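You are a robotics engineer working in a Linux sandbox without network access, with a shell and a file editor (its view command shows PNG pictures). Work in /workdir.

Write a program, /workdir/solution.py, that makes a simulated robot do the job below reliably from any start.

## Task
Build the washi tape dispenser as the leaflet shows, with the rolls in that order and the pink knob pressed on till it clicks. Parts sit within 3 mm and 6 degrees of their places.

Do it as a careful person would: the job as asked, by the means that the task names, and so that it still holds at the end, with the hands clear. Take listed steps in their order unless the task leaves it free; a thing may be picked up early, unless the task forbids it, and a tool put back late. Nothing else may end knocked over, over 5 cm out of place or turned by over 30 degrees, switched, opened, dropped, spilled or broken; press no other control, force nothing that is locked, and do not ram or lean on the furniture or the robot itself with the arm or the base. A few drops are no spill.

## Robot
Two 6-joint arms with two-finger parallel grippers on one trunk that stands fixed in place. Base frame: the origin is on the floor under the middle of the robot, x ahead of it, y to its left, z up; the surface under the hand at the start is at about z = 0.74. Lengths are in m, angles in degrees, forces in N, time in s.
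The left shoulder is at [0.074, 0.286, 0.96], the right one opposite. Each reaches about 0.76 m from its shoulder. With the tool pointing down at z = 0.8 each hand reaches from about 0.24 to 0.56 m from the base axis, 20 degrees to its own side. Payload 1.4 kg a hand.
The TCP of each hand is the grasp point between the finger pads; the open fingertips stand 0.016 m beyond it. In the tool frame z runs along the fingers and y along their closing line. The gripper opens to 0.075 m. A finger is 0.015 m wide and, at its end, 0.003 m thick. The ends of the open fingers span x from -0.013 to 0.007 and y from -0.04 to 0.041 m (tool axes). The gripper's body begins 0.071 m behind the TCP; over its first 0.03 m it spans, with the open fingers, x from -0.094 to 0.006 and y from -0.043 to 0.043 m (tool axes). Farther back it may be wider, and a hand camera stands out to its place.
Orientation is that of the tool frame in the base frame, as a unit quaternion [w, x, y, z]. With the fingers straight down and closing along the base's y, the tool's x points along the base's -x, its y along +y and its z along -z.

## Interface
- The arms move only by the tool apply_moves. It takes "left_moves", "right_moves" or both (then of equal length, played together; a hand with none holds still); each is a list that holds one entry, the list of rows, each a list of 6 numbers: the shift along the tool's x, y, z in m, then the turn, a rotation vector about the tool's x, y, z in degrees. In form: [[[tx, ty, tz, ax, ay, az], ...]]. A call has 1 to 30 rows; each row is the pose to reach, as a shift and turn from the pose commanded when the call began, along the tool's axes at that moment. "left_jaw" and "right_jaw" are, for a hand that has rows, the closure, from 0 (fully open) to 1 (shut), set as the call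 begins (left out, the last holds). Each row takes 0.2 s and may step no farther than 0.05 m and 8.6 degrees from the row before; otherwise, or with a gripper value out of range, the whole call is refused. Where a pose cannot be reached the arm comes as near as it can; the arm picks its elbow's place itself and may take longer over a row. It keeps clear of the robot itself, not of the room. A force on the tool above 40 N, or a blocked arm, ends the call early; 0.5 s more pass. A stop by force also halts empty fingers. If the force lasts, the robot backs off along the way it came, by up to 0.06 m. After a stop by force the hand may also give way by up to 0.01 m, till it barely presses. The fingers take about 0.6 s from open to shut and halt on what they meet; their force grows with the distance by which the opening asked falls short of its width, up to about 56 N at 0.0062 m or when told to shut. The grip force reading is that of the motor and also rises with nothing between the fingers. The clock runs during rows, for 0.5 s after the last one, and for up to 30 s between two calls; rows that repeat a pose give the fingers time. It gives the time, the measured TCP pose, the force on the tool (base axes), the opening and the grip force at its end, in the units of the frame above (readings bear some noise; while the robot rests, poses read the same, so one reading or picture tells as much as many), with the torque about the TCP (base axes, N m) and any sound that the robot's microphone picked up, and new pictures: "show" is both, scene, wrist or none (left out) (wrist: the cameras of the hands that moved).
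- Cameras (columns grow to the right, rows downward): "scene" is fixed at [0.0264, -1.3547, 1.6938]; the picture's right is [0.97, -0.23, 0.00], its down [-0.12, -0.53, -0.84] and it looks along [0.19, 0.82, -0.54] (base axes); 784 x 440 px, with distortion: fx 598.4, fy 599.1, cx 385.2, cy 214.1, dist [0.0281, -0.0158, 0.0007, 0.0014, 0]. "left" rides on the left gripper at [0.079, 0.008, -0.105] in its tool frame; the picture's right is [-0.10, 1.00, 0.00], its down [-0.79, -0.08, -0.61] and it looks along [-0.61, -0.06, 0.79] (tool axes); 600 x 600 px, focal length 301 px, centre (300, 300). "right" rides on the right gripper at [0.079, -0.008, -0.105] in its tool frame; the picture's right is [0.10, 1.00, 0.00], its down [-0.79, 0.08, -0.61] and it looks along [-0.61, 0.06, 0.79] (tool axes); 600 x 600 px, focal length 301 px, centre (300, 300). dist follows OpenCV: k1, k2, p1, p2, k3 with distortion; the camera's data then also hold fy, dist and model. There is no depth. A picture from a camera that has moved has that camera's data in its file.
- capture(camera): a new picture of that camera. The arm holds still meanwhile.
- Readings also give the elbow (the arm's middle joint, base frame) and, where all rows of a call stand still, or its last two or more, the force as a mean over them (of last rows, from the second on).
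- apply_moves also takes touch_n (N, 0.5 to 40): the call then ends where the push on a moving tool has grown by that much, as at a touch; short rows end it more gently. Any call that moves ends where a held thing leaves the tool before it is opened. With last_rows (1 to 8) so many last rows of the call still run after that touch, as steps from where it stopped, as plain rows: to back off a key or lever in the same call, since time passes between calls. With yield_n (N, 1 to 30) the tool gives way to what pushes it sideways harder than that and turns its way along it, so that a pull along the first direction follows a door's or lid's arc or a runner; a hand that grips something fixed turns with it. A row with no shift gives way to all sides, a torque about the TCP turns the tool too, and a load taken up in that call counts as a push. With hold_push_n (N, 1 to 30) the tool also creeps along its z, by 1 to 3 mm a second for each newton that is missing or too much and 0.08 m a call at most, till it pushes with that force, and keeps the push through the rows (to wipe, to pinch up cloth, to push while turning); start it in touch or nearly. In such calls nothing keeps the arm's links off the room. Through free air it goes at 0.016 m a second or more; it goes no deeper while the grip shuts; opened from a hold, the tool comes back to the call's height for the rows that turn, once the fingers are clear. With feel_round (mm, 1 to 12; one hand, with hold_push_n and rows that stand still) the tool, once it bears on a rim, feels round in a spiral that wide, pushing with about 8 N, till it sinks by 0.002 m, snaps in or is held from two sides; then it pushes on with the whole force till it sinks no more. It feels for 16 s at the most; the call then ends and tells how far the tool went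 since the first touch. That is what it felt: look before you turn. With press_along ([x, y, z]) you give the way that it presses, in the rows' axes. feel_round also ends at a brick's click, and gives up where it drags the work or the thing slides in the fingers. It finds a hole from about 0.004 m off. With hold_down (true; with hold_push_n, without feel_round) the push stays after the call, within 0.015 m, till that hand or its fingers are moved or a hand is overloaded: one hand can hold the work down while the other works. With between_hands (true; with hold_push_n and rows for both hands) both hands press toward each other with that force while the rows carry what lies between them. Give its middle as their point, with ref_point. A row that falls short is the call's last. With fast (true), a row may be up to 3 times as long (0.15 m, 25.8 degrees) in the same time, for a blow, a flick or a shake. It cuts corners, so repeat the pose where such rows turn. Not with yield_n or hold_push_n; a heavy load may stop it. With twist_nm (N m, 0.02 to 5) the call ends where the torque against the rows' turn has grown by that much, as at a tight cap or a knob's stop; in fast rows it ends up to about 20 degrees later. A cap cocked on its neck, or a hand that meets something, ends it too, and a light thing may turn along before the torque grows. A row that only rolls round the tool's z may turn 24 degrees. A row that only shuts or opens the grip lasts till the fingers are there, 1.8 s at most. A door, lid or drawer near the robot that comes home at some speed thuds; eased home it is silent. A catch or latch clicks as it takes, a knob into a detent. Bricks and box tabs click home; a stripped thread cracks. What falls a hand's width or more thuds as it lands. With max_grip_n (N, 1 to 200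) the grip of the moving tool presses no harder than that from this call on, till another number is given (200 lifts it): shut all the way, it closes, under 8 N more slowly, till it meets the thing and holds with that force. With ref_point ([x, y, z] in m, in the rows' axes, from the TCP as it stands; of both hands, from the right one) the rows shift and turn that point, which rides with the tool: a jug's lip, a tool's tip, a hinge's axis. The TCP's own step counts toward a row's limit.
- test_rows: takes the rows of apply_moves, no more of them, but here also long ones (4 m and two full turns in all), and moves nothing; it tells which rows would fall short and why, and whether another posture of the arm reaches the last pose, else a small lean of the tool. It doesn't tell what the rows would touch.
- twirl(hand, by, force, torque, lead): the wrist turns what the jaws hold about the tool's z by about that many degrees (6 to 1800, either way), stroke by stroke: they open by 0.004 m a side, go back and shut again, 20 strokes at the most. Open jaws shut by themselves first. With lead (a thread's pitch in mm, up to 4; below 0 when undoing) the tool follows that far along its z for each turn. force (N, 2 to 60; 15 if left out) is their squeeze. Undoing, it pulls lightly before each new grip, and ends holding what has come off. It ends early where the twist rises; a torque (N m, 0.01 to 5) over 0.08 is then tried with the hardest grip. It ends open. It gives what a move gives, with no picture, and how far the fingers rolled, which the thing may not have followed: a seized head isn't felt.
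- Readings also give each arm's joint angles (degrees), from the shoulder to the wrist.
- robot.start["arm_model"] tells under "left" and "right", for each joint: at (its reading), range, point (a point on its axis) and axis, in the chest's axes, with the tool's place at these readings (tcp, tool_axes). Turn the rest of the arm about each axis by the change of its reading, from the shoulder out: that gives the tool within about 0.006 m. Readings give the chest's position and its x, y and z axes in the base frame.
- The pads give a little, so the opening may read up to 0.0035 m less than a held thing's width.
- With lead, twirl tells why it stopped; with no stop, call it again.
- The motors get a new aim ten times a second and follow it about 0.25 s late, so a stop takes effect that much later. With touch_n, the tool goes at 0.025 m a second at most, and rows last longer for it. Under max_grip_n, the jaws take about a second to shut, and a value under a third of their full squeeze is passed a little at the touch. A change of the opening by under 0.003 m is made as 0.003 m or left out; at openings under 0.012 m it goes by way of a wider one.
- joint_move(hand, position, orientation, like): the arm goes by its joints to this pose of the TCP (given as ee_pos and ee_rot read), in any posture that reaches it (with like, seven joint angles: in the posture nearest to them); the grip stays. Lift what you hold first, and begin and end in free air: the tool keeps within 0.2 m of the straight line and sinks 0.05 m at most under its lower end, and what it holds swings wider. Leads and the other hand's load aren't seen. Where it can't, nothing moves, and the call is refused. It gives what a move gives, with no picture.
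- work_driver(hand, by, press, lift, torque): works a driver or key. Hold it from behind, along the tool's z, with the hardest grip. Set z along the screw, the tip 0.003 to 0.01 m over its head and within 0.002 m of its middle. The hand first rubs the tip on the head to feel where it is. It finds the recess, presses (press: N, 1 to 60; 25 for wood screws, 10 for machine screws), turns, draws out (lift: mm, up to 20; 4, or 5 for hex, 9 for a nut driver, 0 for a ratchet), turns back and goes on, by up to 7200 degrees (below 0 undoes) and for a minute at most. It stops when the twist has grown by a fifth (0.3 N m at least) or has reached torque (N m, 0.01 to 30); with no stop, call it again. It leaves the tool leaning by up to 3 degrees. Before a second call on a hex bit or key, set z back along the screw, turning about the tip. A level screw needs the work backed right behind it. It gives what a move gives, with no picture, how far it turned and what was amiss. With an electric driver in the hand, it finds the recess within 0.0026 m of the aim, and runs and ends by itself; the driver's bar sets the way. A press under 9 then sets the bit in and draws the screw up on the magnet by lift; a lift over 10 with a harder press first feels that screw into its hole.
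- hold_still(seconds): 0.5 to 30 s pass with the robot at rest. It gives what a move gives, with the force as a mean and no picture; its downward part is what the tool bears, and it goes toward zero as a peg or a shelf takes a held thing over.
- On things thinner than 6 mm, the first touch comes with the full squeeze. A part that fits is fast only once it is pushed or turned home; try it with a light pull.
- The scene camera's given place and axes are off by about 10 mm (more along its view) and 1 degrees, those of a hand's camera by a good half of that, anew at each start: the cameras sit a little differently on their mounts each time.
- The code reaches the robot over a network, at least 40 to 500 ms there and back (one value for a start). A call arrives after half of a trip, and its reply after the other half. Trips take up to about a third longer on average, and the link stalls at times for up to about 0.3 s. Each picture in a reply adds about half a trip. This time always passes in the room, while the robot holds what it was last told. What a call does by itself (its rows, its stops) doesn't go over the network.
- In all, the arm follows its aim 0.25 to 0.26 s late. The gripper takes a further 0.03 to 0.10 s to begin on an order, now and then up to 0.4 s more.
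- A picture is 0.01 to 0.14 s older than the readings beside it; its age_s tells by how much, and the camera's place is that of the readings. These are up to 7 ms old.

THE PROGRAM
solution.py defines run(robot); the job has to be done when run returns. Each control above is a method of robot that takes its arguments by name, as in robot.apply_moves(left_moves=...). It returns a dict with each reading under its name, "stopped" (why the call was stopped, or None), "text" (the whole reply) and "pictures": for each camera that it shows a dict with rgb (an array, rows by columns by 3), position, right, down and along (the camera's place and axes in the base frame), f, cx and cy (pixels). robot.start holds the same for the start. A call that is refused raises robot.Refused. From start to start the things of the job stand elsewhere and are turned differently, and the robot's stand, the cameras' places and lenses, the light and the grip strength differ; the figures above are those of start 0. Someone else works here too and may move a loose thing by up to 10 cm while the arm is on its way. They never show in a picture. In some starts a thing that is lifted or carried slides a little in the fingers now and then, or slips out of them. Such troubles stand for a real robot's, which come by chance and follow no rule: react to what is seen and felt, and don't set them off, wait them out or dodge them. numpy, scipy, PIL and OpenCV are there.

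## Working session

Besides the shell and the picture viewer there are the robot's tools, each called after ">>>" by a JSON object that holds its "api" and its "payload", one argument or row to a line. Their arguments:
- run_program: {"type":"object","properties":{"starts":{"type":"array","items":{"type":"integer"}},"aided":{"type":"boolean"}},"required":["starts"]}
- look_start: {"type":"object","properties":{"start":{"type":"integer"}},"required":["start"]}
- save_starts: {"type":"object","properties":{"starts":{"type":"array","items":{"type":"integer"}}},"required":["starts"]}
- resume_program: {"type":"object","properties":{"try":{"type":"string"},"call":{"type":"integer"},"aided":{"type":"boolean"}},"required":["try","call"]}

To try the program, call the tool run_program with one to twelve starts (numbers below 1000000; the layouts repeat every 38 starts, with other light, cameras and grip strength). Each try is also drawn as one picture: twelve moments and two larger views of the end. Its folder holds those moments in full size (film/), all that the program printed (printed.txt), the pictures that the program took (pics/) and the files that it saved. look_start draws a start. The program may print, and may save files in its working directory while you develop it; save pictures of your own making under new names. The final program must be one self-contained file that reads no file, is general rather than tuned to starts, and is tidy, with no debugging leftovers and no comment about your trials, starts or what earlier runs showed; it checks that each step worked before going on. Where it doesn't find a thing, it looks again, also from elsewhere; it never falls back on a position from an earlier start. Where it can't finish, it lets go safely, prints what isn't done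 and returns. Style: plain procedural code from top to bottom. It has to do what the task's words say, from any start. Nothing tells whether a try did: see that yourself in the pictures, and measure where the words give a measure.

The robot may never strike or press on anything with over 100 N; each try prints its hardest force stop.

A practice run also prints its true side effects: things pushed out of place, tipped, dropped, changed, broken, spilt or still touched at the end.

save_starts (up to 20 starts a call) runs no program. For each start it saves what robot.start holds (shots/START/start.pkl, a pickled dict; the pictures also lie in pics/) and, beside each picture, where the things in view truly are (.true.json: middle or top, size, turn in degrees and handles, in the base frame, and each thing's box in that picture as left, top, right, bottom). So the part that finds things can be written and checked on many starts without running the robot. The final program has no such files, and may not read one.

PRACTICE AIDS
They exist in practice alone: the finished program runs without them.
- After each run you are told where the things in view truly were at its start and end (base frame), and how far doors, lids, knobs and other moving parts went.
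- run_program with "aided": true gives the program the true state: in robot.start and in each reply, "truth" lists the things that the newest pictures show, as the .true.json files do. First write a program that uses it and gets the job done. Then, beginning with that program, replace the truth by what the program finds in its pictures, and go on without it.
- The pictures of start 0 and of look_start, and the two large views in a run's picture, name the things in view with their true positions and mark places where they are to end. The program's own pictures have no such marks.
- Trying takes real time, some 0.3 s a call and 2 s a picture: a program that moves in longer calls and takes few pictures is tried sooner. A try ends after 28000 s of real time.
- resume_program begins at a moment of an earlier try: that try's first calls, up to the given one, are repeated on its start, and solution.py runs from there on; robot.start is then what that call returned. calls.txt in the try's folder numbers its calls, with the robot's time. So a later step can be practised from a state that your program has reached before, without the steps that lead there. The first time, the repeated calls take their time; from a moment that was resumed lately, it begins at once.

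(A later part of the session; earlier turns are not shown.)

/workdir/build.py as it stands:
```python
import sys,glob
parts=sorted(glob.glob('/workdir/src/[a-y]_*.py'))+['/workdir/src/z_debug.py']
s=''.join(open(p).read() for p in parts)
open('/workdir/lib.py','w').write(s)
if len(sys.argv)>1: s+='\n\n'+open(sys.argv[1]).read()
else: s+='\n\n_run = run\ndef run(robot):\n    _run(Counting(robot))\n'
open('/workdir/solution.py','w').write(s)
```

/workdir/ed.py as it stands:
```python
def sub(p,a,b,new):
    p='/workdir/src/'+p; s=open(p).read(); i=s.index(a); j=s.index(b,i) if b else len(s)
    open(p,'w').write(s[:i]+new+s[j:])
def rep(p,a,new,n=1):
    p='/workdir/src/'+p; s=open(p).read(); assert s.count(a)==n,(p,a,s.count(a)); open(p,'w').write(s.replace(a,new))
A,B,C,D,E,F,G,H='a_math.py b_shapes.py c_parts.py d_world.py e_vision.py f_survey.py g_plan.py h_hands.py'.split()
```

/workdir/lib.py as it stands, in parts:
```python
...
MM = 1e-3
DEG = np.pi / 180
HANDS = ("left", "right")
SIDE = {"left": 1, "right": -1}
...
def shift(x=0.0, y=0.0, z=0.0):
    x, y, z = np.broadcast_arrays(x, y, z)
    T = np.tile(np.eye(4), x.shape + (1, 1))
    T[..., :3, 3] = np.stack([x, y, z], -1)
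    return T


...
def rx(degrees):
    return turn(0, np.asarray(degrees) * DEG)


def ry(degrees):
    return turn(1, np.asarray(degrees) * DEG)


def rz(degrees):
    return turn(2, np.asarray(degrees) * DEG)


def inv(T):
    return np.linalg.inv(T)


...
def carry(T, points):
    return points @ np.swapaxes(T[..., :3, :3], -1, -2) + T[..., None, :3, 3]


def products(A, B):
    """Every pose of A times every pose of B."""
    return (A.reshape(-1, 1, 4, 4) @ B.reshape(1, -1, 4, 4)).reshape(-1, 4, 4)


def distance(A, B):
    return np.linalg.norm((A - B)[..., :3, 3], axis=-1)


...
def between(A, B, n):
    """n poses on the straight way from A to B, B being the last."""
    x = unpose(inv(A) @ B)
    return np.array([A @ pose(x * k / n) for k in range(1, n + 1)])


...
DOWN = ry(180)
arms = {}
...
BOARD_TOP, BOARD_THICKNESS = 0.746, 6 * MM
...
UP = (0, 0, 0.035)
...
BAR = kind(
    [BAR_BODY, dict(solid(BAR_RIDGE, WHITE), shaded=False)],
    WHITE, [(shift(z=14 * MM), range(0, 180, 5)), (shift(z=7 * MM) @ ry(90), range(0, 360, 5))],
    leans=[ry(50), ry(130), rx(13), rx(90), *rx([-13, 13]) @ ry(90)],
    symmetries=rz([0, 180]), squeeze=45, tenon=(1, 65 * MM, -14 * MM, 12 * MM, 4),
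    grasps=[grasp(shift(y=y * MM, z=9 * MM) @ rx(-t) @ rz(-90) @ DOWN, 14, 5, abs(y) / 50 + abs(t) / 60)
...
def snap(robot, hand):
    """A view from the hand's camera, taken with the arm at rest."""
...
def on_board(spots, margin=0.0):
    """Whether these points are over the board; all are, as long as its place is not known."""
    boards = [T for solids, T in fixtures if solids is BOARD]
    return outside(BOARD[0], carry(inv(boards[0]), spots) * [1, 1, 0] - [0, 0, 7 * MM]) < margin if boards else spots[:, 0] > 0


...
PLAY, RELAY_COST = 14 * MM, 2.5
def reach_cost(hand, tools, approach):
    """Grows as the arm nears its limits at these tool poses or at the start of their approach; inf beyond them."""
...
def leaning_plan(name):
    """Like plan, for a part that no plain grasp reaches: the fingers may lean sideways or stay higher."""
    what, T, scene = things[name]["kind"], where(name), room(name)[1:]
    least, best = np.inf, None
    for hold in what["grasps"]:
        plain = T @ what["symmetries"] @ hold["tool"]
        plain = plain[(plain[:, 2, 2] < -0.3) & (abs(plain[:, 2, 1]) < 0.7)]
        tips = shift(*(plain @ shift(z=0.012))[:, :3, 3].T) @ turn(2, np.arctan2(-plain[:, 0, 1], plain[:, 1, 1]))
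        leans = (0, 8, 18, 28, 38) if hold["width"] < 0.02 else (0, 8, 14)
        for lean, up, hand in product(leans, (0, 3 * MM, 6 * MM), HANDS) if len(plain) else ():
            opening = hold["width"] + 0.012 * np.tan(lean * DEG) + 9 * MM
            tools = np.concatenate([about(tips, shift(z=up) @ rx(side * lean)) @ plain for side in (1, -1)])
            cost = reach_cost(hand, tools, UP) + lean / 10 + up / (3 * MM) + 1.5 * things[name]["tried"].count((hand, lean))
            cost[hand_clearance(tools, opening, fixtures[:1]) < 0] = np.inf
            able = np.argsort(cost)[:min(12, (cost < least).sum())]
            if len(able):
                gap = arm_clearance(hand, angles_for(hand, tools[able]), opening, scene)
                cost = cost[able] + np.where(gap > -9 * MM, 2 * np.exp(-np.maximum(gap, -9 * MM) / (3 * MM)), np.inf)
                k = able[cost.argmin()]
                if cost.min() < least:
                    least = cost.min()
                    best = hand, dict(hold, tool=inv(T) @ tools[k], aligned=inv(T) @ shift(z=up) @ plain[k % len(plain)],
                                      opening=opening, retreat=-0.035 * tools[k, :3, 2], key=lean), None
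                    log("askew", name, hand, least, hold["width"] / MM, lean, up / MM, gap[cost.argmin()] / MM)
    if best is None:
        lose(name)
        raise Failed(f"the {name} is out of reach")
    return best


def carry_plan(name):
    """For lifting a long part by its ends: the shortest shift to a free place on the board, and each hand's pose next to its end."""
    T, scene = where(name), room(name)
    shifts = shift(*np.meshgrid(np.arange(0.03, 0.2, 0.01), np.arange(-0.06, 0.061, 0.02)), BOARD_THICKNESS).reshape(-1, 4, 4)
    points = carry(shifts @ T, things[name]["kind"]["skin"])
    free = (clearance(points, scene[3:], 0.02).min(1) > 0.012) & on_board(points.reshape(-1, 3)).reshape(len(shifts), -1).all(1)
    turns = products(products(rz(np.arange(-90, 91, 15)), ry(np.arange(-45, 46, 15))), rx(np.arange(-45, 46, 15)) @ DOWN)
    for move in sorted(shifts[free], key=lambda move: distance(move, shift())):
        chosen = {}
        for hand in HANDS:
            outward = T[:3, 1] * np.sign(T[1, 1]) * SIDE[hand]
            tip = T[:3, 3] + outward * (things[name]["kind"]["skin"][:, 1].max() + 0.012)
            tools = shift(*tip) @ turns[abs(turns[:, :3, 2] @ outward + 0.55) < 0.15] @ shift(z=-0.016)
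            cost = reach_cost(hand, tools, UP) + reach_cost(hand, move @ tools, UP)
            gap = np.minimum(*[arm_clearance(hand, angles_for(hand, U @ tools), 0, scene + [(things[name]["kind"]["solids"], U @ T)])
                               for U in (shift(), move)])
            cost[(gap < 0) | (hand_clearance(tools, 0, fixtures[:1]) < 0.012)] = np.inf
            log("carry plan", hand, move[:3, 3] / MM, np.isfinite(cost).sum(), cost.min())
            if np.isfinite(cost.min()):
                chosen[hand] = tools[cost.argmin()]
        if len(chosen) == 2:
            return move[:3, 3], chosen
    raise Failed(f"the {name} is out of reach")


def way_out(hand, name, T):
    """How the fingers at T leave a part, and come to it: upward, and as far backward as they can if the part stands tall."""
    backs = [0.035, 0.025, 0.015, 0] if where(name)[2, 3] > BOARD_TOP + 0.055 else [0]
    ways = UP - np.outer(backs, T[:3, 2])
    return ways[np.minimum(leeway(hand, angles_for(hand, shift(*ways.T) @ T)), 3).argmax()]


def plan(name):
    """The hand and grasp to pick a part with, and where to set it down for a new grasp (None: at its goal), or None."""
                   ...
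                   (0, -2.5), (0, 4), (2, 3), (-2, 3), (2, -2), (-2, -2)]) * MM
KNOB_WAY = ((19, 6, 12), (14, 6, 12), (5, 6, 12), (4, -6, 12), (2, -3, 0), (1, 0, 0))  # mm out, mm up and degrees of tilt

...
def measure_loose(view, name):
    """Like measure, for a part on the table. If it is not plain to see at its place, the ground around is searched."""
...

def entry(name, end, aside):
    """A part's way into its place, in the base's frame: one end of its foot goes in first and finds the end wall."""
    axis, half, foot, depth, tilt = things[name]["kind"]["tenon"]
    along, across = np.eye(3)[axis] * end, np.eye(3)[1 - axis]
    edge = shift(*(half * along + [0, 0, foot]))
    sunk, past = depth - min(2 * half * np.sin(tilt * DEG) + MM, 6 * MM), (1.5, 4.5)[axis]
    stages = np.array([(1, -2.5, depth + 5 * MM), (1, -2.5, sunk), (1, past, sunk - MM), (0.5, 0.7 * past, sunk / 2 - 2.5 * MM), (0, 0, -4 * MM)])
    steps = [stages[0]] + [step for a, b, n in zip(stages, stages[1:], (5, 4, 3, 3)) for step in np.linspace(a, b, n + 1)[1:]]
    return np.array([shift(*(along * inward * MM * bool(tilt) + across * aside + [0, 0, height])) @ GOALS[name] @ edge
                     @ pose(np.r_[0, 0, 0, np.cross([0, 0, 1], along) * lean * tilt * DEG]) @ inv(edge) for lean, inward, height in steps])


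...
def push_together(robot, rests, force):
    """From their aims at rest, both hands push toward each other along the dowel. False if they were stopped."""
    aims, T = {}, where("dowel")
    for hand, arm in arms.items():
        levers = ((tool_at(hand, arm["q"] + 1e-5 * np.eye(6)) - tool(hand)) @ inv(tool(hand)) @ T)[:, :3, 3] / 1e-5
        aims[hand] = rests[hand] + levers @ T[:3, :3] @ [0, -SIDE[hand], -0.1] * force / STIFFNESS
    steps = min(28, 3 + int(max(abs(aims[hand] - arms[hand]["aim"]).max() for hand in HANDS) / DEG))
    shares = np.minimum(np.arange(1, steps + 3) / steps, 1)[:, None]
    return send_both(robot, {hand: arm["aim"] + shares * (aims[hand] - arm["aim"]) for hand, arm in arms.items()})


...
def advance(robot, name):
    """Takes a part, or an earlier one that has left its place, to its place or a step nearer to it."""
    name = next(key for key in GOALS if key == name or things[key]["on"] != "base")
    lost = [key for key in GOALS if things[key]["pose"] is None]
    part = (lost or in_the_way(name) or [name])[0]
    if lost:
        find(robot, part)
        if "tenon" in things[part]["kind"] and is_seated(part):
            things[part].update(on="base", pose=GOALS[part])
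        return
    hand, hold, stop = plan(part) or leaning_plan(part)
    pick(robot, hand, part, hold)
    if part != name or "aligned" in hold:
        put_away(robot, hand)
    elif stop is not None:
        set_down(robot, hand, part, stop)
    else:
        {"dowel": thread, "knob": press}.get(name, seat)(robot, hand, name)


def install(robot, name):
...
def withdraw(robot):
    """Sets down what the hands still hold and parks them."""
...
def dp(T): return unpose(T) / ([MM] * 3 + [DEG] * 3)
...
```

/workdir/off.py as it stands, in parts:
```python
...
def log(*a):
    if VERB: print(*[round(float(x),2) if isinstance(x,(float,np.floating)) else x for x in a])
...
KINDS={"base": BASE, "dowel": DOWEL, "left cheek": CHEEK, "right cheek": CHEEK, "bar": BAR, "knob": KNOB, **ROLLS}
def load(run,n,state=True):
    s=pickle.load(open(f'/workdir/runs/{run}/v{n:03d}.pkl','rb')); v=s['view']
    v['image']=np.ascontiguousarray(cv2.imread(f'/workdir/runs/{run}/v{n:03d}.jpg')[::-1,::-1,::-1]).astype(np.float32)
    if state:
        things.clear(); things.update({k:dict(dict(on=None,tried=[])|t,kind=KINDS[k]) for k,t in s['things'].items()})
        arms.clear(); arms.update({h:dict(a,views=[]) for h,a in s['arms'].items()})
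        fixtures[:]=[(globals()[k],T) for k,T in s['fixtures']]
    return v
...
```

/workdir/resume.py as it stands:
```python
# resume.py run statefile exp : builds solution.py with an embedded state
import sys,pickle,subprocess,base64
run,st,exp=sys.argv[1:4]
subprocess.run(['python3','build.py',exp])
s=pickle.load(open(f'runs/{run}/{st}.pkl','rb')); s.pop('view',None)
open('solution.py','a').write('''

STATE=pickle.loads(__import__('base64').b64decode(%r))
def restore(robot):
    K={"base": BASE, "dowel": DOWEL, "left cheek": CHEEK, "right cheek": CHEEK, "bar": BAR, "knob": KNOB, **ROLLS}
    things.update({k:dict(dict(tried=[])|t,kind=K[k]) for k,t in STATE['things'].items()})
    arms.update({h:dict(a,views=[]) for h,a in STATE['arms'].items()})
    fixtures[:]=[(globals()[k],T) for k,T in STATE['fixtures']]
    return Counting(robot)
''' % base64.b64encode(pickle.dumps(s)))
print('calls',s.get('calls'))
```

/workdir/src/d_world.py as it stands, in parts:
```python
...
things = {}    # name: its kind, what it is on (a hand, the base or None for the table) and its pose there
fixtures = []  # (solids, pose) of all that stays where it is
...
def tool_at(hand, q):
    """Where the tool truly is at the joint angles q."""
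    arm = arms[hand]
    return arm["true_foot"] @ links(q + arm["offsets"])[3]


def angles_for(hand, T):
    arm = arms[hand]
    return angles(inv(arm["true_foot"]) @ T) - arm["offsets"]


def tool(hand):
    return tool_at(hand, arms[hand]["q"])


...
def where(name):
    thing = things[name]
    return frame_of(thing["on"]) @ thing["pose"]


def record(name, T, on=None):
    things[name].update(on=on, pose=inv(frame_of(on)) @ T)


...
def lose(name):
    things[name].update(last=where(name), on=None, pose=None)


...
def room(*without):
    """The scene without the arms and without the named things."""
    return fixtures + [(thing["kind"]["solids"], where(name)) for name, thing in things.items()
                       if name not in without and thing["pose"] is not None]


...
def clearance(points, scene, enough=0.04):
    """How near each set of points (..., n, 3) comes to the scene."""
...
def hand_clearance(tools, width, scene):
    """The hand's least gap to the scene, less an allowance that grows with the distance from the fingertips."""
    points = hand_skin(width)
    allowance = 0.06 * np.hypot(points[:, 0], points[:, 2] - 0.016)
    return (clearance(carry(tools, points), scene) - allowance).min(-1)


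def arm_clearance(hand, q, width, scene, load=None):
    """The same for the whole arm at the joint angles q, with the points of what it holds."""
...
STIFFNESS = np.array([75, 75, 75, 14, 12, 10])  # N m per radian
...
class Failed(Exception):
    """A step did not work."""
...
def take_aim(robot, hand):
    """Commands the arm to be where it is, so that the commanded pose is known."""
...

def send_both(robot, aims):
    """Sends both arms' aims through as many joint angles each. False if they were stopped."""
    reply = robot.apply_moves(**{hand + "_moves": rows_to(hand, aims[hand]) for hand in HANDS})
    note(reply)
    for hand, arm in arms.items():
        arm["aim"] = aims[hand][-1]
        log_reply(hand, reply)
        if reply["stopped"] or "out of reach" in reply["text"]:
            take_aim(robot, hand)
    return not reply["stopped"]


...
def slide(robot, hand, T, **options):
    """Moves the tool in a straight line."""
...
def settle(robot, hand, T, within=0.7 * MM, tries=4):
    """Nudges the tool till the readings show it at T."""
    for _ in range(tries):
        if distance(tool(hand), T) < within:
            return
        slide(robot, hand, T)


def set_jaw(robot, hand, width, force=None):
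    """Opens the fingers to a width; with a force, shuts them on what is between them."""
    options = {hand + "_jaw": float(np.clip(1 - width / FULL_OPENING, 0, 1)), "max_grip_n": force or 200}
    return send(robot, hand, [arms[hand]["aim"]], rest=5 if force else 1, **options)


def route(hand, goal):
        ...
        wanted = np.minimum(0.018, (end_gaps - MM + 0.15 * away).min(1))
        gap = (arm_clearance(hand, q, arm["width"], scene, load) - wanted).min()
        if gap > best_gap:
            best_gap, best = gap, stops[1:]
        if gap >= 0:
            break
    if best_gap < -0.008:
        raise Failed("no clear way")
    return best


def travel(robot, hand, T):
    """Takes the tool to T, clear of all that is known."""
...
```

```bash
cd /workdir; python3 - <<'EOF'
exec(open('/workdir/ed.py').read())
sub(G,'def carry_plan(','def way_out(','''def end_pose(hand, name, move):
    """The easiest pose with the shut fingertips just off this hand's end of a long part, also after a move of both; or None."""
    what, T = things[name]["kind"], where(name)
    outward = T[:3, 1] * np.sign(T[1, 1]) * SIDE[hand]
    turns = products(products(rz(np.arange(-90, 91, 15)), ry(np.arange(-45, 46, 15))), rx(np.arange(-45, 46, 15)) @ DOWN)
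    tip = T[:3, 3] + outward * (what["skin"][:, 1].max() + PLAY)
    tools = shift(*tip) @ turns[abs(turns[:, :3, 2] @ outward + 0.55) < 0.15] @ shift(z=-0.016)
    cost = np.where(hand_clearance(tools, 0, fixtures[:1]) > 0.015, 0, np.inf)
    for U in (shift(), move):
        gap = arm_clearance(hand, angles_for(hand, U @ tools), 0, room(name)[2:] + [(what["solids"], U @ T)])
        cost += np.where(gap > -2 * MM, reach_cost(hand, U @ tools, UP) + np.exp(-np.maximum(gap, 0) / (3 * MM)), np.inf)
    log("end pose", hand, move[:3, 3] / MM, np.isfinite(cost).sum(), cost.min())
    return tools[cost.argmin()] if np.isfinite(cost.min()) else None


def move_onto_board(name):
    """The shortest shift that takes a long part to a free place on the board, with both hands at its ends."""
    moves = shift(*np.meshgrid(np.arange(0.03, 0.2, 0.01), np.arange(-0.06, 0.061, 0.02)), BOARD_THICKNESS).reshape(-1, 4, 4)
    for move in sorted(moves, key=lambda move: distance(move, shift())):
        points = carry(move @ where(name), things[name]["kind"]["skin"])
        if on_board(points).all() and clearance(points, room(name)[3:]).min() > 0.012:
            if all(end_pose(hand, name, move) is not None for hand in HANDS):
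                return move
    lose(name)
    raise Failed(f"the {name} is out of reach")


''')
rep(G,'''    if best is None:
        lose(name)
        raise Failed(f"the {name} is out of reach")
    return best
''','''    return best
''')
rep(H,'''def entry(name''','''def lift_by_ends(robot, name):
    """Both hands take a long part between their shut fingertips and lift it onto the board."""
    move, along = move_onto_board(name), where(name)[:3, 1] * np.sign(where(name)[1, 1])
    for hand in HANDS:
        set_jaw(robot, hand, 0, 10)
        travel(robot, hand, shift(*UP) @ end_pose(hand, name, move))
        T, sureness = measure_loose(snap(robot, hand), name)
        if sureness < 0.5 or distance(T, where(name)) > 0.012:
            lose(name)
            raise Failed(f"the {name} is not where it was")
        record(name, T)
    tools = {hand: end_pose(hand, name, move) for hand in HANDS}
    for hand in HANDS:
        slide(robot, hand, tools[hand], pace=0.2)
        settle(robot, hand, tools[hand], 1.6 * MM, 2)
        log("at end", dp(inv(tools[hand]) @ tool(hand)))
    lose(name)
    stages = [(0, shift()), (2 * PLAY, shift()), (2 * PLAY, shift(*UP)), (2 * PLAY, shift(*UP) @ move), (2 * PLAY, move), (0, move), (0, shift(*UP) @ move)]
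    for ends in zip(stages, stages[1:]):
        ways = {hand: between(*[shift(*-SIDE[hand] * inward * along) @ U @ tools[hand] for inward, U in ends], 14) for hand in HANDS}
        if not send_both(robot, {hand: angles_for(hand, ways[hand]) for hand in HANDS}):
            break
        log("carry", *[(tool(hand) - ways[hand][-1])[:3, 3] / MM for hand in HANDS])
        snap(robot, "left")
    things[name]["last"] = move @ things[name]["last"]


def entry(name''')
rep(H,'''    hand, hold, stop = plan(part) or leaning_plan(part)
''','''    chosen = plan(part) or leaning_plan(part)
    if chosen is None:
        if part == "bar":
            return lift_by_ends(robot, part)
        lose(part)
        raise Failed(f"the {part} is out of reach")
    hand, hold, stop = chosen
''')
EOF
python3 build.py; cat > t_carry.py <<'EOF'
exec(open('/workdir/off.py').read())
s=pickle.load(open('runs/055_start310/state342.pkl','rb'))
things.update({k:dict(t,kind=KINDS[k]) for k,t in s['things'].items()}); arms.update({h:dict(a,views=[]) for h,a in s['arms'].items()}); fixtures[:]=[(globals()[k],T) for k,T in s['fixtures']]
VERB=True
print(dp(where('bar')))
m=move_onto_board('bar')
for h in HANDS:
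    T=end_pose(h,'bar',m); print(h,T[:3,:3].T.ravel(),T[:3,3]/MM,angles_for(h,T)/DEG,angles_for(h,m@T)/DEG, hand_clearance(T,0,fixtures[:1]))
EOF
time python3 t_carry.py | tail -20
cat > exp/ends.py <<'EOF'
def run(robot):
    robot=restore(robot); things['base']['seen']=True
    for hand in HANDS: take_aim(robot,hand)
    try: install(robot,'bar')
    except Failed as why: log('GAVE UP',why)
    withdraw(robot)
EOF
python3 resume.py 055_start310 state342 exp/ends.py
```

```text
[ 188.38    3.6   745.05 -128.66    1.56  124.67]
end pose left [120.   0.   6.] 3 0.98
end pose right [120.   0.   6.] 1 0.98
end pose left [120.   0.   6.] 3 0.98
left [-0.    0.87 -0.5   0.87 -0.25 -0.43 -0.5  -0.43 -0.75] [198.17  89.51 756.92] [-37.89  30.85 128.84  29.16 -41.96 -65.02] [-26.69  47.1   95.77  55.1  -39.22 -79.19] 0.0244156106439537
end pose right [120.   0.   6.] 1 0.98
right [-0.   -0.87 -0.5  -0.87 -0.25  0.43 -0.5   0.43 -0.75] [194.59 -82.31 757.18] [ 40.98  30.27 129.66  25.5   41.65  58.4 ] [29.3  46.26 97.1  51.65 39.14 73.28] 0.020843179746601992
calls None
real	0m0.995s
user	0m1.154s
sys	0m0.032s
```

>>> {"api": "resume_program", "payload": {
  "try": "055_start310",
  "call": 342
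}}

```text
start 310: the program ran to its end; ended at 1037 s after 86 calls; force stops 0; side effects: none; picture: runs/057_start310/film.png
truly, at the start (base frame, m): dispenser cheek middle [0.29, 0.15, 0.773], turned -90.0 degrees; dispenser cheek middle [0.29, -0.19, 0.773], turned -90.0 degrees; patterned roll middle [0.463, -0.35, 0.753], turned -159.0 degrees; patterned roll middle [0.496, 0.136, 0.753], turned -124.0 degrees; patterned roll middle [0.354, -0.262, 0.753], turned -111.0 degrees; patterned roll middle [0.502, 0.322, 0.753], turned -45.0 degrees; patterned roll middle [0.523, -0.154, 0.753], turned -111.0 degrees; patterned roll middle [0.241, 0.214, 0.753], turned -170.0 degrees; dowel middle [0.263, -0.019, 0.767], turned 0.0 degrees; tear bar middle [0.192, 0.006, 0.747], turned -91.0 degrees; end knob middle [0.235, -0.181, 0.755], turned -90.0 degrees; taping board middle [0.38, -0.02, 0.751], turned -90.0 degrees; dispenser base middle [0.426, -0.02, 0.76], turned -90.0 degrees
truly, at the end (base frame, m): dispenser cheek middle [0.44, 0.053, 0.777], turned -90.0 degrees; dispenser cheek middle [0.44, -0.093, 0.777], turned -90.0 degrees; patterned roll middle [0.44, 0.032, 0.784], turned -1.0 degrees; patterned roll middle [0.44, 0.011, 0.784], turned -1.0 degrees; patterned roll middle [0.441, -0.01, 0.784], turned -2.0 degrees; patterned roll middle [0.441, -0.03, 0.784], turned 0.0 degrees; patterned roll middle [0.441, -0.051, 0.784], turned -180.0 degrees; patterned roll middle [0.44, -0.072, 0.784], turned 0.0 degrees; dowel middle [0.439, -0.017, 0.783], turned 0.0 degrees; tear bar middle [0.393, -0.02, 0.766], turned -90.0 degrees; end knob middle [0.439, -0.108, 0.783], turned 0.0 degrees
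```

```bash
cd /workdir; cat >> t_carry.py <<'EOF'
what,T=BAR,where('bar')
for hand in HANDS:
    outward = T[:3, 1] * np.sign(T[1, 1]) * SIDE[hand]
    turns = products(products(rz(np.arange(-90, 91, 15)), ry(np.arange(-45, 46, 15))), rx(np.arange(-45, 46, 15)) @ DOWN)
    tip = T[:3, 3] + outward * (what["skin"][:, 1].max() + PLAY)
    tools = shift(*tip) @ turns[abs(turns[:, :3, 2] @ outward + 0.55) < 0.15] @ shift(z=-0.016)
    p=hand_clearance(tools, 0, fixtures[:1])
    r=[reach_cost(hand,U@tools,UP) for U in (shift(),m)]
    g=[arm_clearance(hand, angles_for(hand, U @ tools), 0, room('bar')[2:] + [(what["solids"], U @ T)]) for U in (shift(),m)]
    print(hand,len(tools),(p>0.015).sum(),(p>0.005).sum(),[np.isfinite(x).sum() for x in r],[(x>-2*MM).sum() for x in g])
    ok=(p>0.005)&np.isfinite(r[0]+r[1])
    for k in np.flatnonzero(ok)[:12]: print(tools[k,:3,0],tools[k,:3,2],round(p[k]*1e3),round(r[0][k]+r[1][k],2),round(g[0][k]*1e3,1),round(g[1][k]*1e3,1))
EOF
python3 t_carry.py | tail -26
```

```text
left 115 18 22 [np.int64(83), np.int64(107)] [np.int64(84), np.int64(76)]
[-0.    0.71 -0.71] [-0.71 -0.5  -0.5 ] 27 4.71 -12.8 -12.5
[-0.    0.71 -0.71] [-0.5  -0.61 -0.61] 24 0.62 -8.5 -2.5
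[-0.    0.87 -0.5 ] [-0.5  -0.43 -0.75] 24 0.44 4.0 4.0
[-0.18  0.68 -0.71] [-0.55 -0.67 -0.5 ] 27 0.9 -12.8 -12.5
[-0.22  0.84 -0.5 ] [-0.59 -0.52 -0.61] 27 0.85 2.8 0.8
[-0.22  0.84 -0.5 ] [-0.37 -0.55 -0.75] 13 0.33 6.1 4.8
[-0.43  0.75 -0.5 ] [-0.44 -0.66 -0.61] 17 0.44 -1.0 4.3
[-0.48  0.84 -0.26] [-0.52 -0.51 -0.68] 24 0.46 3.5 -7.9
[-0.75  0.43  0.5 ] [-0.66 -0.44 -0.61] 27 2.06 -10.4 -11.2
[-0.68  0.18  0.71] [-0.67 -0.55 -0.5 ] 27 2.59 -9.2 -9.5
[-0.71 -0.    0.71] [-0.61 -0.5  -0.61] 21 0.87 -10.2 -11.9
[-0.68 -0.18  0.71] [-0.59 -0.43 -0.68] 19 0.65 -10.8 -10.2
right 114 17 20 [np.int64(84), np.int64(106)] [np.int64(79), np.int64(59)]
[-0.    0.87  0.5 ] [-0.5   0.43 -0.75] 21 1.09 -14.1 -6.4
[-0.    0.71  0.71] [-0.71  0.5  -0.5 ] 26 1.48 -14.1 -9.8
[-0.    0.71  0.71] [-0.5   0.61 -0.61] 21 0.53 -11.6 -11.7
[-0.18  0.68  0.71] [-0.64  0.46 -0.61] 25 0.68 -12.5 -11.7
[-0.18  0.68  0.71] [-0.43  0.59 -0.68] 15 0.45 -14.6 -10.4
[-0.35  0.61  0.71] [-0.57  0.46 -0.68] 24 0.43 -9.7 -10.4
[-0.35  0.61  0.71] [-0.35  0.61 -0.71] 9 0.42 -8.6 -9.5
[-0.5   0.5   0.71] [-0.5   0.5  -0.71] 16 0.35 -8.6 -9.5
[-0.68  0.18  0.71] [-0.59  0.43 -0.68] 16 0.5 -12.6 -15.1
[-0.71  0.    0.71] [-0.61  0.5  -0.61] 17 0.64 -10.5 -14.0
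[-0.68 -0.18  0.71] [-0.67  0.55 -0.5 ] 24 1.61 -9.0 -15.1
[-0.75 -0.43  0.5 ] [-0.66  0.44 -0.61] 24 1.33 -10.4 -15.9
```

```bash
cd /workdir; cut -c1-170 runs/057_start310/log.txt | grep -v "measure" | head -70; python3 show.py 057_start310 4 0.6 0r 1r 2r 3r 4r 5r 6r 7r
```

```text
[2 0s 700r] plan bar left 0 inf 5.13 [310. 255. 760.   0.   0.   0.]
[2 0s 700r] end pose left [120.   0.   6.] 3 0.98
[2 0s 700r] end pose right [120.   0.   6.] 1 0.98
[3 830s 705r] end pose left [120.   0.   6.] 3 0.98
[5 834s 709r] VIEW 0 left
[6 839s 713r] end pose right [120.   0.   6.] 1 0.96
[8 846s 720r] VIEW 1 right
[8 846s 720r] end pose left [120.   0.   6.] 2 0.96
[8 846s 720r] end pose right [120.   0.   6.] 1 0.97
[9 849s 722r] at end [ 0.75 -0.66  0.97  0.41  0.02  0.1 ]
[11 852s 724r] at end [-0.14  0.19  0.33 -0.09  0.06 -0.08]
[12 856s 726r] carry [-9.26 19.86  0.45] [ -9.02 -20.08   1.09]
[13 857s 728r] VIEW 2 left
[14 860s 731r] carry [-9.43 19.16 -5.05] [-11.12 -20.58  -4.92]
[15 862s 733r] VIEW 3 left
[16 865s 736r] carry [-0.96  7.   -0.44] [-2.97 -6.76 -0.24]
[17 866s 738r] still moving [ 0.07  0.29 -0.4   0.45 -0.17 -0.13]
[18 868s 740r] VIEW 4 left
[19 872s 743r] carry [0.79 5.98 2.  ] [-1.53 -6.37  1.65]
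[20 873s 744r] VIEW 5 left
[21 876s 748r] carry [ 0.19 -1.93 -1.76] [-1.26  2.1  -0.8 ]
[22 878s 749r] VIEW 6 left
[23 881s 751r] carry [-2.65 -0.88 -2.4 ] [-3.11  0.87 -2.95]
[24 882s 752r] VIEW 7 left
[28 893s 759r] VIEW 8 left
[30 897s 763r] VIEW 9 left
[32 903s 767r] VIEW 10 left
[32 903s 768r] agreed bar 0 0.99 [ 270.28    3.96  764.09  140.6    28.27 -102.62]
[32 903s 768r] agreed bar 0 0.02 [387.69 -26.38 765.66   0.15   0.57  -0.78]
[32 903s 771r] plan bar left 47 0.35 11.16 [280.   300.   753.    46.72  80.93 -46.72]
[35 911s 777r] VIEW 11 left
[35 911s 777r] ridge 0.98 0.66
[37 915s 779r] at grasp [-1.13  0.82  0.68  0.32 -0.18 -0.27]
[38 918s 782r] width 31.9 33.5
[42 927s 794r] VIEW 12 left
[42 927s 794r] grip bar 0.91 [-0.54 -0.5  -1.   -0.57 -0.01 -0.02]
[43 930s 796r] set down [-0.74  0.36 -0.84  0.15  0.21  0.21]
[45 932s 803r] plan bar left 66 0.82 6.69 [ 400.   -330.    811.     84.92  -35.18  -35.18]
[48 939s 807r] VIEW 13 left
[48 939s 807r] ridge 1.0 0.63
[51 944s 813r] at grasp [ 1.41  0.58 -0.56 -0.04  0.44 -0.05]
[52 947s 817r] width 32.2 33.5
[57 966s 840r] VIEW 14 left
[57 966s 840r] grip bar 0.5 [-0.12 -0.78 -1.67  0.33 -0.84  0.89]
[57 966s 840r] grip wide bar 0.51 [ 0.7  -0.88 -3.98  0.3  -2.13  0.93]
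[60 971s 846r] VIEW 15 left
[60 971s 846r] grip bar 0.43 [-0.52 -0.64  0.12  0.41  0.77  0.69]
[60 971s 846r] grip wide bar 0.42 [-2.09 -0.56  1.18  0.35  1.79  0.6 ]
[61 973s 849r] set down [ 0.53 -1.34  4.39 -0.54 -0.39  0.07]
[63 976s 855r] plan bar right 20 1.46 1.53 None
[68 995s 869r] VIEW 16 right
[69 998s 872r] at grasp [-0.34 -0.95  0.27  0.19 -0.   -0.14]
[70 1001s 875r] width 13.2 14.0
[74 1014s 893r] VIEW 17 right
[74 1014s 893r] grip bar 0.83 [-1.55 -0.33 -0.03 -0.13  0.97 -0.5 ]
[74 1014s 893r] grip wide bar 0.86 [-2.02 -0.31  0.52 -0.18  0.76 -0.45]
[77 1019s 899r] VIEW 18 right
[77 1019s 899r] base 0.83 [-0.31  3.17 -1.59  0.09 -0.5   0.5 ]
[77 1019s 899r] grip bar 0.85 [ 0.02 -0.01 -0.08 -0.01  0.02  0.07]
[77 1019s 899r] grip wide bar 0.84 [-0.66 -0.01  0.41 -0.25  0.04  0.22]
[79 1025s 909r] VIEW 19 right
[79 1025s 909r] base 0.66 [ 0.83  0.05  0.93  0.55 -0.33 -0.39]
[79 1025s 910r] base wide 0.66 [ 0.84  0.05  0.96  0.56 -0.34 -0.4 ]
[79 1025s 910r] down bar 0.0 [-0.24 -0.42 -0.65] [ 0.6 -0.1  4.2]
[82 1030s 916r] VIEW 20 right
[82 1030s 916r] base 0.83 [ 0.01  0.28 -0.67 -0.57  0.15  0.23]
[82 1030s 916r] seated bar 0.99 [ 0.08 -0.39  0.53  0.1   0.41 -0.02]
[82 1030s 916r] STATE 82
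```

View /workdir/v/m.jpg

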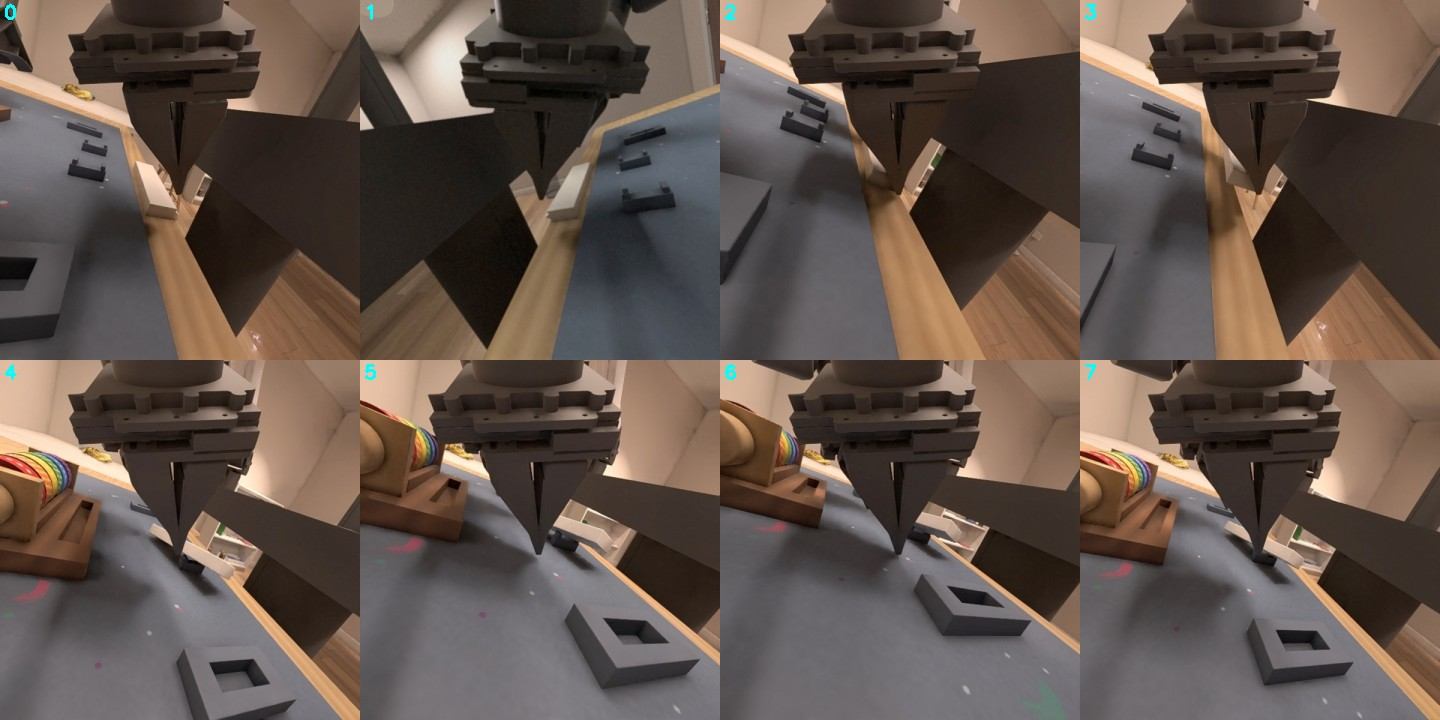

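```bash
cd /workdir; python3 - <<'EOF'
exec(open('/workdir/ed.py').read())
sub(G,'def end_pose(','def way_out(','''def outward(name, hand):
    """The direction of this hand's end of a long part."""
    along = where(name)[:3, 1]
    return along * np.sign(along[1]) * SIDE[hand]


def end_pose(hand, name, move):
    """The easiest pose with the shut fingertips just off this hand's end of a long part, also after a move of both; or None."""
    what, T, out = things[name]["kind"], where(name), outward(name, hand)
    turns = products(products(rz(np.arange(-90, 91, 10)), ry(np.arange(-40, 41, 10))), rx(np.arange(-40, 41, 10)) @ DOWN)
    tip = T[:3, 3] + out * (what["skin"][:, 1].max() + PLAY)
    tools = shift(*tip) @ turns[abs(turns[:, :3, 2] @ out + 0.55) < 0.15] @ shift(z=-0.016)
    tools = tools[hand_clearance(tools, 0, fixtures[:1]) > 0.012]
    cost = np.zeros(len(tools))
    for U in (shift(), move) if len(tools) else ():
        gap = arm_clearance(hand, angles_for(hand, U @ tools), 0, room(name)[2:] + [(what["solids"], U @ T)])
        cost += np.where(gap > -4 * MM, reach_cost(hand, U @ tools, UP) + np.exp(-np.maximum(gap, -4 * MM) / (3 * MM)), np.inf)
    log("end pose", hand, move[:3, 3] / MM, np.isfinite(cost).sum(), cost.min())
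    return tools[cost.argmin()] if np.isfinite(cost).any() else None


def two_hand_plan(name):
    """The shortest move that takes a long part to a free place on the board, and both hands' poses at its ends."""
    moves = shift(*np.meshgrid(np.arange(0.03, 0.2, 0.01), np.arange(-0.06, 0.061, 0.02)), BOARD_THICKNESS).reshape(-1, 4, 4)
    for move in sorted(moves, key=lambda move: distance(move, shift())):
        points = carry(move @ where(name), things[name]["kind"]["skin"])
        if on_board(points).all() and clearance(points, room(name)[3:]).min() > 0.015:
            tools = {hand: end_pose(hand, name, move) for hand in HANDS}
            if all(T is not None for T in tools.values()):
                return move, tools
    lose(name)
    raise Failed(f"the {name} is out of reach")


''')
rep(D,'''def send_both(''','''def strain(hand, q, T, force):
    """By how much the joints' aim has to lead the angles q for the hand to push with this force at the pose T."""
    start = tool_at(hand, q)
    levers = ((tool_at(hand, q + 1e-5 * np.eye(6)) - start) @ inv(start) @ T)[:, :3, 3] / 1e-5
    return levers @ force / STIFFNESS


def send_both(''')
sub(H,'''    aims, T = {}, where("dowel")
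''','''    steps = min(28''','''    T = where("dowel")
    aims = {hand: rests[hand] + strain(hand, arms[hand]["q"], T, T[:3, :3] @ [0, -SIDE[hand], -0.1] * force) for hand in HANDS}
''')
sub(H,'def lift_by_ends(','def entry(','''def lift_by_ends(robot, name):
    """Both hands take a long part between their shut fingertips and lift it onto the board."""
    move, tools = two_hand_plan(name)
    for hand in HANDS:
        set_jaw(robot, hand, 0, 10)
        travel(robot, hand, shift(*UP) @ tools[hand])
        T, sureness = measure_loose(snap(robot, hand), name)
        if sureness < 0.5 or distance(T, where(name)) > 0.012:
            lose(name)
            raise Failed(f"the {name} is not where it was")
        tools[hand] = shift(*(T - where(name))[:3, 3]) @ tools[hand]
    for hand in HANDS:
        slide(robot, hand, tools[hand], pace=0.2)
        settle(robot, hand, tools[hand], 1.6 * MM, 2)
        log("at end", dp(inv(tools[hand]) @ tool(hand)))
    lifted = shift(*UP)
    stages = [(shift(), 0), (shift(), 1), (lifted, 1), (lifted @ move, 1), (move, 1), (move, 0), (lifted @ move, 0)]
    for (A, first), (B, last) in zip(stages, stages[1:]):
        aims = {hand: [] for hand in HANDS}
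        for hand, (U, pinch) in product(HANDS, zip(between(A, B, 16), np.linspace(first, last, 17)[1:])):
            inward = -outward(name, hand) * pinch
            T = shift(*0.6 * PLAY * inward) @ U @ tools[hand]
            q = angles_for(hand, T)
            aims[hand].append(q + strain(hand, q, T @ shift(z=0.016), PINCH * inward))
        if not send_both(robot, {hand: np.array(aims[hand]) for hand in HANDS}):
            break
        log("carry", *[(tool(hand) - B @ tools[hand])[:3, 3] / MM for hand in HANDS], arms["left"]["force"])
        snap(robot, "left")
    record(name, move @ where(name))
    lose(name)


''')
rep(H,'''KNOB_WAY = ''','''PINCH = 5  # N
KNOB_WAY = ''')
EOF
python3 resume.py 055_start310 state342 exp/ends.py
```

```text
calls None
```

>>> {"api": "resume_program", "payload": {
  "try": "055_start310",
  "call": 342
}}

```text
start 310: the program ran to its end; ended at 1408 s after 210 calls; force stops 0; side effects: none; picture: runs/058_start310/film.png
truly, at the start (base frame, m): dispenser cheek middle [0.29, 0.15, 0.773], turned -90.0 degrees; dispenser cheek middle [0.29, -0.19, 0.773], turned -90.0 degrees; patterned roll middle [0.463, -0.35, 0.753], turned -159.0 degrees; patterned roll middle [0.496, 0.136, 0.753], turned -124.0 degrees; patterned roll middle [0.354, -0.262, 0.753], turned -111.0 degrees; patterned roll middle [0.502, 0.322, 0.753], turned -45.0 degrees; patterned roll middle [0.523, -0.154, 0.753], turned -111.0 degrees; patterned roll middle [0.241, 0.214, 0.753], turned -170.0 degrees; dowel middle [0.263, -0.019, 0.767], turned 0.0 degrees; tear bar middle [0.192, 0.006, 0.747], turned -91.0 degrees; end knob middle [0.235, -0.181, 0.755], turned -90.0 degrees; taping board middle [0.38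, -0.02, 0.751], turned -90.0 degrees; dispenser base middle [0.426, -0.02, 0.76], turned -90.0 degrees
truly, at the end (base frame, m): dispenser cheek middle [0.44, 0.053, 0.777], turned -90.0 degrees; dispenser cheek middle [0.44, -0.093, 0.777], turned -90.0 degrees; patterned roll middle [0.44, 0.032, 0.784], turned -1.0 degrees; patterned roll middle [0.44, 0.011, 0.784], turned -1.0 degrees; patterned roll middle [0.441, -0.01, 0.784], turned -2.0 degrees; patterned roll middle [0.441, -0.03, 0.784], turned 0.0 degrees; patterned roll middle [0.441, -0.051, 0.784], turned -180.0 degrees; patterned roll middle [0.44, -0.072, 0.784], turned 0.0 degrees; dowel middle [0.439, -0.017, 0.783], turned 0.0 degrees; tear bar middle [0.393, -0.02, 0.766], turned -90.0 degrees; end knob middle [0.439, -0.108, 0.783], turned 0.0 degrees
```

```bash
cd /workdir; cut -c1-170 runs/058_start310/log.txt | grep -v "grip\|base\|at grasp\|VIEW" | head -50; python3 show.py 058_start310 3 0.6 2r 3r 4r 5r 6r 7r
```

```text
[2 0s 6r] plan bar left 0 inf 5.13 [310. 255. 760.   0.   0.   0.]
[2 0s 6r] end pose left [120.   0.   6.] 10 0.69
[2 0s 6r] end pose right [120.   0.   6.] 6 0.7
[5 834s 14r] measure bar 0.85 0.37 0.99 [-0.71  1.75  0.28] [-2.35 -4.09  0.4 ]
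[8 846s 24r] measure bar 0.78 1.0 0.99 [ 0.59  2.83 -0.39] [-2.26  3.55  1.55]
[9 848s 25r] at end [ 0.76 -1.07  0.19 -0.07  0.1  -0.19]
[11 852s 27r] at end [ 0.34  0.66 -0.08 -0.1   0.26  0.18]
[12 856s 31r] carry [-1.83 -4.77  1.11] [-2.86  4.73  1.31] [-0.2  5.3 -1. ]
[14 861s 36r] carry [  8.95 -26.01   3.96] [ 9.6  25.66  4.45] [-0.5  0.2 -0.4]
[16 866s 41r] carry [  1.82 -28.25   7.53] [ 3.97 27.75  6.96] [-1.8  1.1  0.1]
[18 872s 47r] carry [  5.37 -29.77   9.09] [ 7.94 28.95  9.83] [-0.5 -0.1  0.1]
[20 877s 51r] carry [-0.29 -1.64  0.43] [-0.21  2.83  1.25] [-0.3  0.2 -0.1]
[22 882s 56r] carry [-2.65 -0.7  -2.81] [-3.08  0.41 -2.54] [0.  0.3 0. ]
[31 903s 73r] measure bar 0.03 1.0 0.15 [1.27 0.57 0.33] [ 1.77 -3.66  1.15]
[31 903s 73r] measure bar 0.02 1.0 0.17 [-0.04  0.35  0.12] [ 1.61 -0.04  0.62]
[31 903s 73r] measure bar 0.1 1.0 0.08 [2.89 1.15 0.44] [-13.1  -3.1   0.9]
[31 903s 73r] measure bar 0.03 1.0 0.15 [1.27 0.57 0.33] [ 1.77 -3.66  1.15]
[31 903s 73r] measure bar 0.0 1.0 0.15 [-0. -0.  0.] [ 0. -0.  0.]
[31 903s 73r] measure bar 0.01 1.0 0.17 [ 0.04  0.03 -0.11] [ 0.67 -0.01  0.25]
[31 903s 73r] measure bar 0.02 1.0 0.09 [-0.01 -0.    0.16] [-0.3  -0.02 -0.01]
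[31 903s 73r] measure bar 0.82 0.89 0.01 [5.19 1.11 5.32] [ 1.13  7.69 -3.38]
[31 903s 73r] measure bar 0.77 0.87 0.02 [-3.17  3.07 -2.58] [-3.73  3.63 -0.04]
[31 903s 73r] measure bar 0.78 0.87 0.01 [1.64 2.29 1.63] [ 3.56 17.31 -5.31]
[31 903s 73r] measure bar 0.82 0.89 0.01 [5.19 1.11 5.32] [ 1.13  7.69 -3.38]
[31 903s 73r] measure bar 0.79 0.88 0.01 [-0.15  0.67  0.25] [-0.81 -0.28 -1.23]
[31 903s 73r] measure bar 0.8 0.86 0.02 [-0.18  0.49  0.31] [-1.42  0.46 -1.68]
[31 903s 73r] measure bar 0.7 0.91 0.01 [-0.38  1.91 -0.01] [ 0.38 -0.05 -1.69]
[31 903s 73r] agreed bar 0 0.0 [ 308.38    3.6   751.05 -128.66    1.56  124.67]
[31 903s 73r] agreed bar 0 0.02 [387.69 -26.38 765.66   0.15   0.57  -0.78]
[31 903s 74r] measure bar 0.15 1.0 0.94 [ 0.72  0.17 -2.47] [-0.54  2.46 -0.25]
[31 903s 74r] measure bar 0.12 0.41 1.0 [ 0.07  0.06 -0.8 ] [-0.9   0.64  0.02]
[31 903s 74r] measure bar 0.0 0.0 0.0 [ 0.  0. -0.] [0. 0. 0.]
[31 903s 75r] measure bar 0.39 0.87 0.89 [ -0.31   0.65 -23.87] [2.89 4.42 0.1 ]
[31 903s 75r] measure bar 0.38 0.87 0.89 [-0.01  0.14 -0.16] [-0.54  0.05 -0.05]
[31 903s 75r] measure bar 0.32 0.46 0.77 [-0.15  0.08  1.11] [-2.95  5.87 -0.12]
[31 903s 75r] measure bar 0.36 0.43 0.77 [-1.71  1.53 -0.46] [-1.33 -1.61  1.71]
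[31 903s 77r] measure bar 0.98 1.0 0.98 [-0.32 -0.13 -0.39] [ 1.3   1.89 -0.69]
[31 903s 77r] measure bar 0.2 0.8 0.98 [0.07 0.11 2.02] [-0.5   0.05 -0.37]
[31 903s 77r] measure bar 0.33 0.67 1.0 [-0.19 -0.27  4.29] [ 0.42  1.8  -0.1 ]
[31 903s 77r] measure bar 0.33 0.69 1.0 [-5.53 -3.31  1.92] [ 0.35  3.65 -0.2 ]
[31 903s 77r] measure bar 0.36 0.87 0.89 [ -0.08   0.42 -14.68] [ 0.7  -4.68 -0.14]
[31 903s 77r] measure bar 0.35 0.87 0.89 [-0.04  0.09 -0.21] [-0.75  0.07 -0.08]
[31 903s 77r] measure bar 0.3 0.75 0.98 [-0.32  0.24  3.76] [ 3.42  9.2  -0.3 ]
[31 903s 77r] measure bar 0.27 0.75 0.98 [0.15 1.99 0.58] [ 0.09 -0.01 -0.01]
[31 903s 77r] sightings bar [(0.98, array([182.,   2., 746.])), (0.39, array([367., 575., 754.])), (0.36, array([373., 582., 747.])), (0.33, array([179.,   4., 747.]))]
[31 903s 77r] measure bar 0.78 0.86 1.0 [ 0.74 -0.88 -0.13] [ 0.93 -1.13 -2.71]
[31 903s 77r] measure bar 1.0 0.6 1.0 [-1.36  0.04  0.29] [0.06 5.97 0.13]
[31 903s 77r] measure bar 0.97 1.0 0.99 [ 0.33  1.12 -0.04] [-1.53 -5.77  1.69]
[31 903s 77r] measure bar 0.82 0.86 1.0 [ 1.07 -1.   -0.28] [ 1.38 -0.53 -2.24]
[31 903s 77r] measure bar 0.82 0.86 1.0 [ 0.01  0.01 -0.  ] [-0.01 -0.05 -0.06]
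```

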